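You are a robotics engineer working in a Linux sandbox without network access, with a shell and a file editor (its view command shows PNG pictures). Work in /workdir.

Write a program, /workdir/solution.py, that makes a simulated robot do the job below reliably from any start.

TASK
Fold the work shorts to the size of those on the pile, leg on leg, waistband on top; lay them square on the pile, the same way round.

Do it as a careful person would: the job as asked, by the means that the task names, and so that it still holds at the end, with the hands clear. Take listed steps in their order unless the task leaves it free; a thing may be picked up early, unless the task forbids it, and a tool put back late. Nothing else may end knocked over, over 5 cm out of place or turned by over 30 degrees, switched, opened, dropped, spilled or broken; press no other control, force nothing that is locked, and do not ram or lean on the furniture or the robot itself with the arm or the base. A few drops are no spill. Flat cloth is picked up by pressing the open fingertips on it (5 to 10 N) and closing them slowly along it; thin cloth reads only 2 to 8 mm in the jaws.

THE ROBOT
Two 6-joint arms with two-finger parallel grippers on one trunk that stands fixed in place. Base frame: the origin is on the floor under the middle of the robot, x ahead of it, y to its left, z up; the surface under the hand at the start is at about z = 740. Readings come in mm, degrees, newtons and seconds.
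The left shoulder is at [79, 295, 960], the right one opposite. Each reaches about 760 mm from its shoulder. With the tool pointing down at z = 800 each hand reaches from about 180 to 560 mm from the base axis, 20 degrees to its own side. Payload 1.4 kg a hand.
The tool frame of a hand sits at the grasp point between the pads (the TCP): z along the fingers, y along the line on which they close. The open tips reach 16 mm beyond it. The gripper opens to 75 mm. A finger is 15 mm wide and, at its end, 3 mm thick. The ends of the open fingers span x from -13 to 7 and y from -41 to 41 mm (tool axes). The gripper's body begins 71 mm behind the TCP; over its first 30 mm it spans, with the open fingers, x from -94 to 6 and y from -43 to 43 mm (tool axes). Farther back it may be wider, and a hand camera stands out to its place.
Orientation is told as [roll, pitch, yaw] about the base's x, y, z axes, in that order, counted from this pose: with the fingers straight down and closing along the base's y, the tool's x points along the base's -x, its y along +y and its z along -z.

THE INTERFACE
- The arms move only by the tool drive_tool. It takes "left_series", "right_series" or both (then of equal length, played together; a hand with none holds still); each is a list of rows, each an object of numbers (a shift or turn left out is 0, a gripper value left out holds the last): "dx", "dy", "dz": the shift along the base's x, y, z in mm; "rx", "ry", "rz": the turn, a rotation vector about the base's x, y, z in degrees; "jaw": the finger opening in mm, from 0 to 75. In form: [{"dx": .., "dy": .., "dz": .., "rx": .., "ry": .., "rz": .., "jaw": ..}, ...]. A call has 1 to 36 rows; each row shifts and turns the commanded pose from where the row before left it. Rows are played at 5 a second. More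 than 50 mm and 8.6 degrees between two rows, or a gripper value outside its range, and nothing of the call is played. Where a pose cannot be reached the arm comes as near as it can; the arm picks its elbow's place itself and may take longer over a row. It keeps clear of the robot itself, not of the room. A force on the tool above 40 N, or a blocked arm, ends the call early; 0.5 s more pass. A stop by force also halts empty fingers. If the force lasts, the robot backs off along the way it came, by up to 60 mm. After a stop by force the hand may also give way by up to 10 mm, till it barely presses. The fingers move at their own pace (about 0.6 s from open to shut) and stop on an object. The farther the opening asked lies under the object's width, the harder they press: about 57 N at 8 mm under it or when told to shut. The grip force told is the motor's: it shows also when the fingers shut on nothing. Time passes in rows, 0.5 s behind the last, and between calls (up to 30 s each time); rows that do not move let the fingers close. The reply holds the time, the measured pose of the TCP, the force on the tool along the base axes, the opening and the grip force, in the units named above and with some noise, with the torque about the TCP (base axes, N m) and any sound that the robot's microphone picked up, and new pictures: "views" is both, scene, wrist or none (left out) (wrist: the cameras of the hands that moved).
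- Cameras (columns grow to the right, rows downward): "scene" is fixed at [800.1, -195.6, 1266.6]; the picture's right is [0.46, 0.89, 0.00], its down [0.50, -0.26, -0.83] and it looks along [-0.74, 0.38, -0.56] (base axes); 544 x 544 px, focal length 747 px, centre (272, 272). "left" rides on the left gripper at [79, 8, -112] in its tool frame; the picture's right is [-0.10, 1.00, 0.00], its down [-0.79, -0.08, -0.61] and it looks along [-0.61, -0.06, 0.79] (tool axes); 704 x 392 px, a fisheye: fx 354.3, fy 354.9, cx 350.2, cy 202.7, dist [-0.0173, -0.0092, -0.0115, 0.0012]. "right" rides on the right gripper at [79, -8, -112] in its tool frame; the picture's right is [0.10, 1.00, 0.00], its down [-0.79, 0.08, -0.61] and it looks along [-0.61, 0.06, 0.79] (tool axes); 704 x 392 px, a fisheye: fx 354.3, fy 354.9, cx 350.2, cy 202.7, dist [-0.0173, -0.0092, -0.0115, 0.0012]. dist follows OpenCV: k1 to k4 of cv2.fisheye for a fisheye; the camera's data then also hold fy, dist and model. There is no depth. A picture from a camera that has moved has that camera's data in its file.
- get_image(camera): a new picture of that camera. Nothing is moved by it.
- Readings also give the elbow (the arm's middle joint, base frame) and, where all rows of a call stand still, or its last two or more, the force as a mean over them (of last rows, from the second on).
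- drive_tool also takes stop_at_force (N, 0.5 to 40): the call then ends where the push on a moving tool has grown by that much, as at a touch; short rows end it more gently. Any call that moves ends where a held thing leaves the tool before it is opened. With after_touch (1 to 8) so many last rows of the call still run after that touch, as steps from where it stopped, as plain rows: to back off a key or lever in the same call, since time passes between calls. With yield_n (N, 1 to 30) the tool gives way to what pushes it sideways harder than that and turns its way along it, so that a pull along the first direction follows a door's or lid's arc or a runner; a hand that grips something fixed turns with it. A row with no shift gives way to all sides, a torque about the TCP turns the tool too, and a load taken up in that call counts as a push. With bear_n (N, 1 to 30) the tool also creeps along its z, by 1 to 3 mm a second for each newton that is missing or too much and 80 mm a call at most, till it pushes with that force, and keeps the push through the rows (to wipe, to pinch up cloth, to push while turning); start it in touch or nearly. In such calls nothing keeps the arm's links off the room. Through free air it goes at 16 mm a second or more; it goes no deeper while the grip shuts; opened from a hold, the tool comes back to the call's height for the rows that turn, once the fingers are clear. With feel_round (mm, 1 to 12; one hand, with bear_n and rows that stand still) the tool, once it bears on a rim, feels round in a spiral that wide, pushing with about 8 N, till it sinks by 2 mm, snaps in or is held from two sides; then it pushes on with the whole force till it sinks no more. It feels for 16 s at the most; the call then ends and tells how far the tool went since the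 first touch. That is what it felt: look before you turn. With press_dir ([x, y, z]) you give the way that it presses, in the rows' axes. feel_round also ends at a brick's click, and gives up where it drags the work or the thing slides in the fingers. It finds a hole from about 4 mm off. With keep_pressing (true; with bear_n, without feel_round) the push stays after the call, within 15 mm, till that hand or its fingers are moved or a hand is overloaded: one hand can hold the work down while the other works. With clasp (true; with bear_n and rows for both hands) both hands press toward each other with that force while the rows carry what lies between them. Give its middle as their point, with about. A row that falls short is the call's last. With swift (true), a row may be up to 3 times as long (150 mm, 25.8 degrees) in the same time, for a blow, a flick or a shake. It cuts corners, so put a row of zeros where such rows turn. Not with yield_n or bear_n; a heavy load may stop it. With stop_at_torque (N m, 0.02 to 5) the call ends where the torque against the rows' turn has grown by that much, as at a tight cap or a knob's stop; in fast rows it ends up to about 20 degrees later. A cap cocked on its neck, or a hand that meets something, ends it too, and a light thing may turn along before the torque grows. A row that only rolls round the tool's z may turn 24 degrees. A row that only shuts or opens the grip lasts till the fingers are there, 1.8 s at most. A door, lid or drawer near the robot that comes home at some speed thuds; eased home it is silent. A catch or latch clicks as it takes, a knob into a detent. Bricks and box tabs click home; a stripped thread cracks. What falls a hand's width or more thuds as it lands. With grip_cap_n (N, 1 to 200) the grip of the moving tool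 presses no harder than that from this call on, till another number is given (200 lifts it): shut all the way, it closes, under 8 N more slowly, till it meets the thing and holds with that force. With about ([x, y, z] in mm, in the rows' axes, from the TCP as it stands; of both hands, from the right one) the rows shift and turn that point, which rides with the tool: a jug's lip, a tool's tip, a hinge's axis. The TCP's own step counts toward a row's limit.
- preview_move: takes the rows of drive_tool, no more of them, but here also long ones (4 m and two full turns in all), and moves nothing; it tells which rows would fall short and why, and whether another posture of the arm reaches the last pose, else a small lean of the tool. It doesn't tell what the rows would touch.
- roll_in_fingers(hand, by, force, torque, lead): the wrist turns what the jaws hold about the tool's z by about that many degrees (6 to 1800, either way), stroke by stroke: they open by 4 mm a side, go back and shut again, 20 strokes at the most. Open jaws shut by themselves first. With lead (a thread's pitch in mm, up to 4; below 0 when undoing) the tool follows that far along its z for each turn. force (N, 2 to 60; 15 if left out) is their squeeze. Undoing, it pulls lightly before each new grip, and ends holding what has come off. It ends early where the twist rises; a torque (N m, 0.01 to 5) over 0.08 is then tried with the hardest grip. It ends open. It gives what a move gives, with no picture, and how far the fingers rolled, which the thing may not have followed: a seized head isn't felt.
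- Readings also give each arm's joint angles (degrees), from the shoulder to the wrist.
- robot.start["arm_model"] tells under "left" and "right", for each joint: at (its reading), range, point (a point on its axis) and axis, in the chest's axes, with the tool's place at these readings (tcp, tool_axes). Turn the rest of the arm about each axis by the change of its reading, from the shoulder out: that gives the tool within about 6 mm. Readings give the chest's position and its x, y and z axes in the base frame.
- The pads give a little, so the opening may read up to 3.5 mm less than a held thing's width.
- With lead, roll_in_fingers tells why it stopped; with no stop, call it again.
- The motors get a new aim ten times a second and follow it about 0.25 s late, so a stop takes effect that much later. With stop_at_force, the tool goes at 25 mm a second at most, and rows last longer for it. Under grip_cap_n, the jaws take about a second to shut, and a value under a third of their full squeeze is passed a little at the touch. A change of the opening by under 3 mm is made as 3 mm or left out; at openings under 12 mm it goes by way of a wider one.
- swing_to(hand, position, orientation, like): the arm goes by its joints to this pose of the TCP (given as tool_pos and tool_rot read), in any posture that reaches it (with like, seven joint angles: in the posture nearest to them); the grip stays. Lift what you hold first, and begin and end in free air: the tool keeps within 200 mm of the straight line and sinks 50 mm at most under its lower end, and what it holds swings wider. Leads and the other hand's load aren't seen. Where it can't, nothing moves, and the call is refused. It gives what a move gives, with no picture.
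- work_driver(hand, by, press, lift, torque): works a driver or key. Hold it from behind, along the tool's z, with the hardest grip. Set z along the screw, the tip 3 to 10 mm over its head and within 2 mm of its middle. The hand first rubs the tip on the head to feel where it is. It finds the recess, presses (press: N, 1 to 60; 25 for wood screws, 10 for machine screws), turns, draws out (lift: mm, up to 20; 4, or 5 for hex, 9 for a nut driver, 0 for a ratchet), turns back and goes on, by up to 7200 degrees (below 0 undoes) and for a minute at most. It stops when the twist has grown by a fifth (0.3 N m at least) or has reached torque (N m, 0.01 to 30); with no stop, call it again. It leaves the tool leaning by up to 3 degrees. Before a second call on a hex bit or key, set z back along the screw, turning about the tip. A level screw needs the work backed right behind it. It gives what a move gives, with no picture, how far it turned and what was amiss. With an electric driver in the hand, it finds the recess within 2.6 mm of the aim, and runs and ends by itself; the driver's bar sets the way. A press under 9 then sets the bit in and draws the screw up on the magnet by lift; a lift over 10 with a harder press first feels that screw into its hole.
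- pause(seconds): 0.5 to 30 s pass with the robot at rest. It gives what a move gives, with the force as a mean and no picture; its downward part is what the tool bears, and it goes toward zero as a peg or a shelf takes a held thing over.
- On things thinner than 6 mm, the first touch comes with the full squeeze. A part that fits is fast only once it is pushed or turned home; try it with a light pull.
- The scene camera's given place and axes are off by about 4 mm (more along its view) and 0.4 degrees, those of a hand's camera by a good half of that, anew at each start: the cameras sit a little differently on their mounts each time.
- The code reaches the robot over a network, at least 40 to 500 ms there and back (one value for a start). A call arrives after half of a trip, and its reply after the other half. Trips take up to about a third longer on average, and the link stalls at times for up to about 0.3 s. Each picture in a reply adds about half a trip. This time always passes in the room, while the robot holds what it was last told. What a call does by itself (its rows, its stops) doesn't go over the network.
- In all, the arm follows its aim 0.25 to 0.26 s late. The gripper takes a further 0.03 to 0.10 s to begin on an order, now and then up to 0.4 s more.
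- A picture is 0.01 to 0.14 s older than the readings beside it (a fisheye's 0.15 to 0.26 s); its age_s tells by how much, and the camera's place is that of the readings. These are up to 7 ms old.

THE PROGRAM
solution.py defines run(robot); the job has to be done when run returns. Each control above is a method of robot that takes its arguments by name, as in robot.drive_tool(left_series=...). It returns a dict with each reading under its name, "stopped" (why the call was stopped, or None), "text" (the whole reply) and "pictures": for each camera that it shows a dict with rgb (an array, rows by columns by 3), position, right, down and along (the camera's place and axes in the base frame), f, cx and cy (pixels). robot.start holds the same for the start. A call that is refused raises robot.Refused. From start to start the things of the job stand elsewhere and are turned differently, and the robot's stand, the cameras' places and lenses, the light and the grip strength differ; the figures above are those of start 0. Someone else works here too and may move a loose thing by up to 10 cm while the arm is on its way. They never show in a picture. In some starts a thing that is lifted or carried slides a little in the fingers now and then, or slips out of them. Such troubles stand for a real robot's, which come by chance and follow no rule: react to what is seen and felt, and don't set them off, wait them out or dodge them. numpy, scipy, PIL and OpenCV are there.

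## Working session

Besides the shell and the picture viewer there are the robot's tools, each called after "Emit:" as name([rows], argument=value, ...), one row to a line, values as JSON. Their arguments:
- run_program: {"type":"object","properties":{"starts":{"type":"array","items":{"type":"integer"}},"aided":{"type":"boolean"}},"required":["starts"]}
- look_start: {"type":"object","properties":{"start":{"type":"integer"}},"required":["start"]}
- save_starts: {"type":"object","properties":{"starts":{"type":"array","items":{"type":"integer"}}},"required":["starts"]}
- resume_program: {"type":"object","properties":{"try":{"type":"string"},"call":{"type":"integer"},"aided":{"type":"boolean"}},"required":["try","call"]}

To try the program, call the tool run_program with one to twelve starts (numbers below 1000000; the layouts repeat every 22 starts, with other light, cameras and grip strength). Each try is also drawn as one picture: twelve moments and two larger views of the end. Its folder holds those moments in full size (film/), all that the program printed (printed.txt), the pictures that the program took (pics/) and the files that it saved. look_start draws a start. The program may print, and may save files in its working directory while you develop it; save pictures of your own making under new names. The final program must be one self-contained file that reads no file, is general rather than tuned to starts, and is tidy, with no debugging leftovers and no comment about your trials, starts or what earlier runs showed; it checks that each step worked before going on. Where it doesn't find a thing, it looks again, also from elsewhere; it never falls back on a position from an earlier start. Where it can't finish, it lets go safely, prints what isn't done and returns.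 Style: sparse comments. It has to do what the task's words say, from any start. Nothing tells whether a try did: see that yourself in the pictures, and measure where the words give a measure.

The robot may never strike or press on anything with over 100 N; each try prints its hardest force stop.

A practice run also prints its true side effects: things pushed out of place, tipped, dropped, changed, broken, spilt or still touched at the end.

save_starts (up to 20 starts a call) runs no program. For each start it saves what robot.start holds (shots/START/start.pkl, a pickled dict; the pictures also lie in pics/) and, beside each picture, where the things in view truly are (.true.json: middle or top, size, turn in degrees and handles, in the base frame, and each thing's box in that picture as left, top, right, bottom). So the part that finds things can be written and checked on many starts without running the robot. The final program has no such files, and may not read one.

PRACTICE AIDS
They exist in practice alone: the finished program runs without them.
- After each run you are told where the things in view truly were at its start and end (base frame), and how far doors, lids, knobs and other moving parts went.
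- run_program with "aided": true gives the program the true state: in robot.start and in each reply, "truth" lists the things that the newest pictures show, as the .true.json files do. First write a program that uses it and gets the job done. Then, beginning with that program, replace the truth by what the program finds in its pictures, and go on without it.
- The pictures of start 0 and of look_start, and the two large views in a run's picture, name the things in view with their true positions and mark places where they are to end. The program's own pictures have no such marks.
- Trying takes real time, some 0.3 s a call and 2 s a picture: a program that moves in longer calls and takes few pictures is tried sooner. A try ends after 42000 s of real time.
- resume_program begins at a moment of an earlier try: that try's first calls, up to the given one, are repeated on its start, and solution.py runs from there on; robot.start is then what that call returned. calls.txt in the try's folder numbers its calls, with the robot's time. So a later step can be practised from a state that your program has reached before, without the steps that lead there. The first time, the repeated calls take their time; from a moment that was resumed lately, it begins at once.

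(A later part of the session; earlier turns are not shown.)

```bash
cd /workdir; ls; wc -l src/*.py exp.py; cat mk.sh
```

```text
devlib.py
dry.py
ends.py
ends2.py
exp.py
exp_013.py
exp_019.py
exp_C.py
exp_main.py
geo.py
kin.py
mk.sh
mont.py
off.py
pics
rep.sh
runs
sheet.py
shots
solution.py
src
src_v1
src_v2
src_v3
src_v4
src_v5
src_v6
src_v7
start0
t1.py
t10.py
t11.py
t12.py
t13.py
t14.py
t15.py
t16.py
t17.py
t18.py
t19.py
t2.py
t20.py
t21.py
t22.py
t23.py
t24.py
t25.py
t26.py
t27.py
t28.py
t29.py
t3.py
t30.py
t31.py
t32.py
t33.py
t34.py
t35.py
t36.py
t37.py
t38.py
t39.py
t4.py
t40.py
t41.py
t42.py
t43.py
t44.py
t45.py
t46.py
t47.py
t48.py
t49.py
t5.py
t50.py
t51.py
t52.py
t53.py
t6.py
t7.py
t8.py
t9.py
tmp
   67 src/a_head.py
  313 src/b_arm.py
  201 src/c_vision.py
  151 src/d_shape.py
   67 src/dev.py
  420 src/e_job.py
   40 exp.py
 1259 total
cat src/[a-e]_*.py src/dev.py exp.py > solution.py; date
```

```bash
cd /workdir; cat src/a_*.py src/b_*.py
```

```text
"""Folds the work shorts leg on leg, then across, and lays them on the pile."""
from contextlib import suppress
from itertools import islice

import cv2
import numpy as np
from scipy import ndimage
from scipy.optimize import least_squares, minimize
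from scipy.spatial import cKDTree
from scipy.spatial.transform import Rotation

HANDS = ("left", "right")
TABLE = 740.0
TIP = 16.0
OPEN = 75.0
DOWN = np.diag([-1.0, 1.0, -1.0])
UP = np.array([0.0, 0.0, 1.0])


class Trouble(Exception):
    """The job cannot go on."""


class Again(Trouble):
    """A step came to nothing and left the hands empty; it may be begun anew."""


def turn(vector):
    return cv2.Rodrigues(np.radians(np.asarray(vector, float)))[0]


def turn_vector(matrix):
    return np.degrees(Rotation.from_matrix(matrix).as_rotvec())


def aim(yaw=0.0, lean=0.0, roll=0.0):
    """Tool axes: fingers leaning out toward yaw; the tips stay level unless rolled."""
    angles = np.stack(np.broadcast_arrays(yaw, roll, np.negative(lean)), axis=-1)
    return Rotation.from_euler("ZXY", angles, degrees=True).as_matrix() @ DOWN


def angles_of(axes):
    yaw, roll, back = Rotation.from_matrix(axes @ DOWN).as_euler("ZXY", True)
    return np.array([yaw, -back, roll])


def spin(angle):
    return turn([0, 0, angle])[:2, :2]


def heading(vector):
    return np.degrees(np.arctan2(vector[1], vector[0]))


def wrap(angle):
    return (angle + 180) % 360 - 180


def from_beam(points):
    """Distance from the beam that carries the arms."""
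    return np.linalg.norm(np.maximum(np.abs(points - [0, 0, 829]) - [160, 440, 39], 0), axis=-1)


def raised(poses, rise):
    return {hand: (place + rise * UP, axes) for hand, (place, axes) in poses.items()}


class Arm:
    """Kinematics of one arm; places are those of the point between the fingertips."""

    JOINTS = [0, 1, 3, 4, 5, 6]
    SQUARE = np.array([0.0, 0.0, 90.0, 90.0, 90.0, 0.0])
    MIDDLE = np.array([0.0, 20.0, 95.0, 65.0, 90.0, 0.0])
    STIFFNESS = np.radians([80.0, 80.0, 80.0, 10.0, 10.0, 10.0])

    def __init__(self, hand, start):
        model = start["arm_model"][hand]
        origin, axes = np.array(start["chest position"]), np.array(start["chest axes"])
        self.hand = hand
        self.limits = np.array(model["range"])[self.JOINTS].T + [[2], [-2]]
        self.zero = np.array(model["at"])[self.JOINTS]
        self.points = origin + np.array(model["point"])[self.JOINTS] @ axes
        self.axes = np.array(model["axis"])[self.JOINTS] @ axes
        self.axes /= np.linalg.norm(self.axes, axis=1, keepdims=True)
        self.tool = Rotation.from_matrix((np.array(model["tool_axes"]) @ axes).T).as_matrix()
        self.tip = origin + np.array(model["tcp"]) @ axes + TIP * self.tool[:, 2]
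        self.tip, self.tool, self.points, self.axes = self.links(self.SQUARE)
        self.zero = self.SQUARE
        self.base = self.points[0, :2]
        self.middle_jacobian = self.chain(self.MIDDLE)[2][:3]
        self.set_offsets(np.zeros(6))
        self.wall, self.shut = -np.inf, False
        self.read(start)
        self.reset()

    def set_offsets(self, offsets):
        """Errors of the joint readings; the tool's place reads true in the middle of the arm's range."""
        (p0, r0, _), (p1, r1, _) = self.chain(self.MIDDLE), self.chain(self.MIDDLE + offsets)
        self.offsets, self.shift = offsets, p0 - p1 - TIP * (r0 - r1)[:, 2]

    def read(self, reply):
        self.q = np.array(reply[self.hand + "_joint angles"])[self.JOINTS]
        axes = Rotation.from_euler("xyz", reply[self.hand + "_tool_rot"], degrees=True).as_matrix() @ DOWN
        self.reading = reply[self.hand + "_tool_pos"] + TIP * axes[:, 2], axes
        self.width = reply[self.hand + "_width"]

    def holds(self, least=1.0):
        return self.shut and self.width > least

    def reset(self):
        self.goal, self.command, self.lead = self.q.copy(), self.q.copy(), np.zeros(6)
        self.push = np.zeros(3)

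    def links(self, q):
        rot, shift, points, axes = np.eye(3), np.zeros(3), [], []
        for point, axis, angle in zip(self.points, self.axes, q - self.zero):
            points.append(rot @ point + shift)
            axes.append(rot @ axis)
            step = turn(axis * angle)
            shift = shift + rot @ (point - step @ point)
            rot = rot @ step
        return rot @ self.tip + shift, rot @ self.tool, np.array(points), np.array(axes)

    def chain(self, q):
        tip, tool, points, axes = self.links(q)
        return tip, tool, np.vstack([np.cross(axes, tip - points).T, axes.T])

    def true_chain(self, q):
        """The true pose at these readings, and how it changes with the offsets."""
        tip, tool, jacobian = self.chain(q + self.offsets)
        jacobian[:3] -= self.middle_jacobian
        return tip + self.shift, tool, jacobian

    def pose(self):
        return self.true_chain(self.q)[:2]

    def aimed(self):
        return self.true_chain(self.goal)[:2]

    def solve(self, place, axes):
        """Joint readings for each of these tool axes at a place, and the room left to their limits."""
        shoulder, elbow, wrist = self.points[1:4]
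        cross = np.r_[self.points[5, :2], self.points[4, 2]]
        turned = np.reshape(axes, (-1, 3, 3)) @ self.tool.T
        x, y, z = (place - self.shift + turned @ (cross - self.tip) - np.r_[self.base, shoulder[2]]).T
        sweep = np.arctan2(y, x)
        local = Rotation.from_rotvec(np.outer(-sweep, UP)) * Rotation.from_matrix(turned)
        pitch, side, twist = local.as_euler("YXZ").T
        drop = (wrist - cross)[2] * np.exp(1j * pitch)
        span = z + 1j * (np.hypot(x, y) + self.base[0] - shoulder[0]) + drop
        upper, fore = [v[2] + 1j * v[0] for v in (elbow - shoulder, wrist - elbow)]
        a, b, c = abs(upper), abs(fore), np.abs(span)
        lift = np.angle(span / upper) - np.arccos(np.clip((a * a + c * c - b * b) / (2 * a * c), -1, 1))
        bend = np.angle(span / fore) + np.arccos(np.clip((b * b + c * c - a * a) / (2 * b * c), -1, 1))
        senses = self.axes.sum(axis=1).round()
        turns = np.c_[sweep, lift, bend - lift, pitch - bend, side, twist] - senses * np.radians(self.offsets)
        q = self.SQUARE + senses * np.degrees(turns)
        span = upper * np.exp(1j * turns[:, 1]) + fore * np.exp(1j * (turns[:, 1] + turns[:, 2]))
        out = (span.imag + shoulder[0] - self.base[0]) * np.exp(1j * turns[:, 0])
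        to_beam = from_beam(np.c_[out.real, out.imag, span.real] + np.r_[self.base, shoulder[2]])
        to_wall = self.base[1] + y + np.minimum(drop.imag * np.sin(sweep), 0) - self.wall
        room = np.c_[q - self.limits[0], self.limits[1] - q, (a + b - 1 - c) / 2, c - 60,
                     (to_beam - 56) / 2, (to_wall - 100) / 3]
        return q, room.min(axis=1)

    @staticmethod
    def hand_balls(place, axes, width):
        half = width / 2
        balls = np.array([[84, 0, -144, 26], [-42, 0, -178, 42], [-42, 0, -130, 40]] + [
            [x, side * y, z, r] for side in (1, -1)
            for x, y, z, r in ([-5, 30 + 0.45 * half, -85, 20], [-78, 35 + 0.7 * half, -90, 14], [-4, half, -12, 18])])
        return place + balls[:, :3] @ np.swapaxes(axes, -1, -2), balls[:, 3], balls[:, 2] < -50

    def clearance(self, place, axes, width, table=TABLE):
        """Room between the hand and the robot's beam, the arm's foot or the table."""
        centres, radii, high = self.hand_balls(place, axes, width)
        foot = np.linalg.norm(centres[..., :2] - self.base, axis=-1) - np.where(centres[..., 2] > 850, 85, 0)
        below = np.where(high, centres[..., 2] - table + 8, np.inf)
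        return np.min(np.min([from_beam(centres), foot, below], axis=0) - radii, axis=-1)

    def balls(self, q, width):
        tip, tool, points, _ = self.links(q)
        centres, radii, _ = self.hand_balls(tip, tool, width)
        bones = np.linspace(points[1:4], points[2:5], 8).reshape(-1, 3)
        return np.vstack([centres, bones]), np.r_[radii, np.full(len(bones), 38)]

    def poses_like(self, place, yaw, lean, roll=0.0, width=0.0, costs=(1.0, 1.0, 1.0), rise=0.0):
        """Reachable tool axes at this place with their joint readings, nearest to the given angles first."""
        steps = np.arange(-60, 61, 4.0), np.arange(-39, 82, 3.0) - 3 * round(lean / 3), np.arange(-48, 49, 6.0)
        more = np.stack(np.meshgrid(*[s if c else [0.0] for s, c in zip(steps, costs)]), axis=-1).reshape(-1, 3)
        axes = aim(*(more[np.argsort(np.linalg.norm(more * costs, axis=1))] + [yaw, lean, roll]).T)
        good = True
        for spot in (place + rise * UP, place)[not rise:]:
            joints, room = self.solve(spot, axes)
            good &= (room > 5) & (self.clearance(spot, axes, width) > 8)
        for tool, q in zip(axes[good], joints[good]):
            # The robot keeps clear of itself by its command, which lies lower while the hand presses.
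            tip, told = self.links(q)[:2]
            if self.clearance(tip - 20 * UP, told, width, table=0) > 0:
                yield tool, q

    def pose_like(self, place, *angles, **options):
        place = np.asarray(place, float)
        for axes, _ in self.poses_like(place, *angles, **options):
            return place, axes
        raise Trouble(f"the {self.hand} hand cannot reach {np.round(place)}")

    def joints_for(self, place, axes):
        """Joint readings for a pose; where that is out of reach, the tool turns as little as it must."""
        q, room = self.solve(np.asarray(place, float), axes)
        if room[0] < 0:
            q, _ = self.solve(*self.pose_like(place, *angles_of(axes)))
        return q[0]

    def lag(self, q):
        """How far friction keeps each joint behind its command; it grows with the weight carried."""
        tip, _, points, _ = self.links(q)
        arm, hand = np.linalg.norm(np.diff([points[1, :2], points[3, :2], tip[:2]], axis=0), axis=1)
        return np.array([0.35, arm / 380, 0.85, 0.55 + hand / 300, 0.65, 0.65])

    def row_to(self, q, push):
        """The row that takes the joints to q, led through their friction and pushing with a force."""
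        if np.any(q != self.goal):
            lag = self.lag(q)
            self.lead = np.clip(self.lead + 4 * (q - self.goal), -lag, lag)
        command = q + self.lead + self.chain(q)[2][:3].T @ push / 1000 / self.STIFFNESS
        (p0, r0, _), (p1, r1, _) = self.chain(self.command), self.chain(command)
        self.goal, self.command, self.push = q, command, push
        return np.r_[p1 - TIP * r1[:, 2] - p0 + TIP * r0[:, 2], turn_vector(r1 @ r0.T)]


class Body:
    def __init__(self, robot):
        self.robot = robot
        self.arms = {hand: Arm(hand, robot.start) for hand in HANDS}
        self.reply = robot.start

    def gap(self, joints, width=0.0):
        """Room between the two arms at these joint readings."""
        (a, size_a), (b, size_b) = [self.arms[hand].balls(joints[hand], width) for hand in HANDS]
        return np.min(np.linalg.norm(a[:, None] - b, axis=2) - size_a[:, None] - size_b)

    def pair_like(self, left, right, **options):
        """Poses near two wishes (place and angles); the left hand turns as far as the room between the arms needs."""
        pose = self.arms["right"].pose_like(*right, **options)
        beside = self.arms["right"].joints_for(*pose)
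        for axes, q in islice(self.arms["left"].poses_like(*left, **options), 600):
            if self.gap({"left": q, "right": beside}) > 54:
                return {"left": (left[0], axes), "right": pose}
        return {"left": self.arms["left"].pose_like(*left, **options), "right": pose}

    def read(self, reply):
        self.reply = reply
        for arm in self.arms.values():
            arm.read(reply)

    def drive(self, series, **options):
        self.read(self.robot.drive_tool(**{hand + "_series": rows for hand, rows in series.items()}, **options))
        if not self.reply["stopped"] and "out of reach" not in self.reply["text"]:
            return True
        for hand in HANDS if self.reply["stopped"] else series:
            self.arms[hand].reset()
            if not self.reply["stopped"]:
                self.stay(hand)
        return False

    def stay(self, hand):
        """Makes the measured pose the commanded one, as a stop does."""
        with suppress(self.robot.Refused):
            self.robot.swing_to(hand=hand, position=self.reply[hand + "_tool_pos"], orientation=self.reply[hand + "_tool_rot"],
                                like=self.reply[hand + "_joint angles"])

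    def send(self, paths, push, jaw=None, views="none", rest=0):
        """Drives joint paths of equal length; tells whether they ran to their end."""
        steps = {}
        for hand, path in paths.items():
            arm = self.arms[hand]
            forces = np.linspace(arm.push, push[hand], len(path) + 1)[1:]
            steps[hand] = np.array([arm.row_to(q, force) for q, force in zip(path, forces)])
        sizes = [np.maximum(np.linalg.norm(s[:, :3], axis=1) / 49, np.linalg.norm(s[:, 3:], axis=1) / 8.5)
                 for s in steps.values()]
        parts = np.maximum(np.ceil(np.max(sizes, axis=0)), 1).astype(int)
        series = {}
        for hand, rows in steps.items():
            rows = np.vstack([np.repeat(rows / parts[:, None], parts, axis=0), np.zeros((rest, 6))])
            series[hand] = [dict(zip(("dx", "dy", "dz", "rx", "ry", "rz"), row)) for row in rows.tolist()]
            if jaw is not None:
                series[hand][0]["jaw"] = float(jaw)
        total = parts.sum() + rest
        return all(self.drive({hand: rows[i:i + 36] for hand, rows in series.items()},
                              views=views if i + 36 >= total else "none") for i in range(0, total, 36))

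    def play(self, paths, push=None, **options):
        """Plays joint paths to their end while the hands' push goes over to the given force."""
        if any(self.arms[hand].true_chain(q)[0][2] < TABLE - 12 for hand, path in paths.items() for q in path):
            raise Trouble("a planned move would run into the table")
        push = {hand: self.arms[hand].push if push is None else push for hand in paths}
        for _ in range(3):
            if self.send(paths, push, **options):
                return
            if self.reply["stopped"] and "left the tool" not in self.reply["stopped"]:
                raise Trouble(self.reply["stopped"])
            away = sum(np.abs(np.array(path) - self.arms[hand].q).sum(axis=1) for hand, path in paths.items())
            paths = {hand: path[min(away.argmin() + 1, len(path) - 1):] for hand, path in paths.items()
                     if not self.near_enough(hand, path[-1])}
            if not paths:
                return
        raise Trouble("the arms fall short of a planned move")

    def near_enough(self, hand, goal):
        """Whether an arm that can go no farther has all but arrived."""
        arm = self.arms[hand]
        stuck = f"{hand} hand out of reach" in self.reply["text"]
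        return stuck and np.linalg.norm(arm.pose()[0] - arm.true_chain(goal)[0]) < 25

    def move(self, *stages, step=25.0, **options):
        """Straight moves of the fingertips through stages, each a dict of hand: (place, axes)."""
        paths = {hand: [arm.goal] for hand, arm in self.arms.items() if any(hand in stage for stage in stages)}
        for stage in stages:
            legs, count = {}, 1
            for hand, path in paths.items():
                arm = self.arms[hand]
                end = arm.joints_for(*stage[hand]) if hand in stage else path[-1]
                (p0, r0, _), (p1, r1, _) = arm.true_chain(path[-1]), arm.true_chain(end)
                legs[hand] = np.r_[path[-1], p0], np.r_[end, p1]
                count = max(count, int(max(np.linalg.norm(p1 - p0) / step, np.linalg.norm(turn_vector(r1 @ r0.T)) / 6.5)) + 1)
            for hand, leg in legs.items():
                for state in np.linspace(*leg, count + 1)[1:]:
                    q, room = self.arms[hand].solve(state[6:], self.arms[hand].true_chain(state[:6])[1])
                    paths[hand].append(q[0] if room[0] >= 0 else state[:6])
        self.play({hand: path[1:] for hand, path in paths.items()}, **options)

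    def swing(self, goals, **options):
        """A move by the joints, for free air."""
        ends = {hand: self.arms[hand].joints_for(*pose) for hand, pose in goals.items()}
        count = 1
        for hand, end in ends.items():
            arm = self.arms[hand]
            poses = [arm.chain(q) for q in np.linspace(arm.goal, end, 5)]
            for a, b in zip(poses, poses[1:]):
                size = max(np.linalg.norm(b[0] - a[0]) / 42, np.linalg.norm(turn_vector(b[1] @ a[1].T)) / 7.5)
                count = max(count, int(4 * size) + 1)
        self.play({h: np.linspace(self.arms[h].goal, end, count + 1)[1:] for h, end in ends.items()}, **options)

    def settle(self, hands, within=3.0):
        """Leads joints that friction has left short of their goal the rest of the way."""
        arms = [self.arms[hand] for hand in hands]
        if all(np.linalg.norm(arm.pose()[0] - arm.aimed()[0]) < within for arm in arms):
            return
        for arm in arms:
            short = arm.goal - arm.q
            wanted = np.where(short * arm.lead > 0, arm.lead + short, 0.8 * np.sign(short) * arm.lag(arm.q))
            arm.lead = np.where(np.abs(short) > 0.2, wanted, arm.lead)
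        self.play({arm.hand: [arm.goal] for arm in arms})

    def press(self, hands, force):
        self.play({hand: [self.arms[hand].goal] * 3 for hand in hands}, push=-force * UP)

    def jaws(self, hands, widths, tries=3):
        for hand in hands:
            self.arms[hand].shut = widths[-1] == 0
        for _ in range(tries):
            if self.drive({hand: [{"jaw": float(width)} for width in widths] for hand in hands}):
                return True
            widths = widths[-1:]
        return False

    def let_go(self):
        """Sets down what the hands hold, opens them and lifts them clear."""
        holding = [arm for arm in self.arms.values() if arm.holds()]
        if holding:
            balls = [arm.hand_balls(*arm.pose(), arm.width) for arm in holding]
            drop = max(min((centres[:, 2] - radii).min() for centres, radii, _ in balls) - TABLE - 40, 0)
            self.drive({arm.hand: [{"dz": -float(drop) / 15}] * 15 for arm in holding}, stop_at_force=25)
        self.jaws(HANDS, [40])
        low = [hand for hand, arm in self.arms.items() if arm.pose()[0][2] < TABLE + 150]
        if low:
            self.drive({hand: [{"dz": 20}] * 6 for hand in low})
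```

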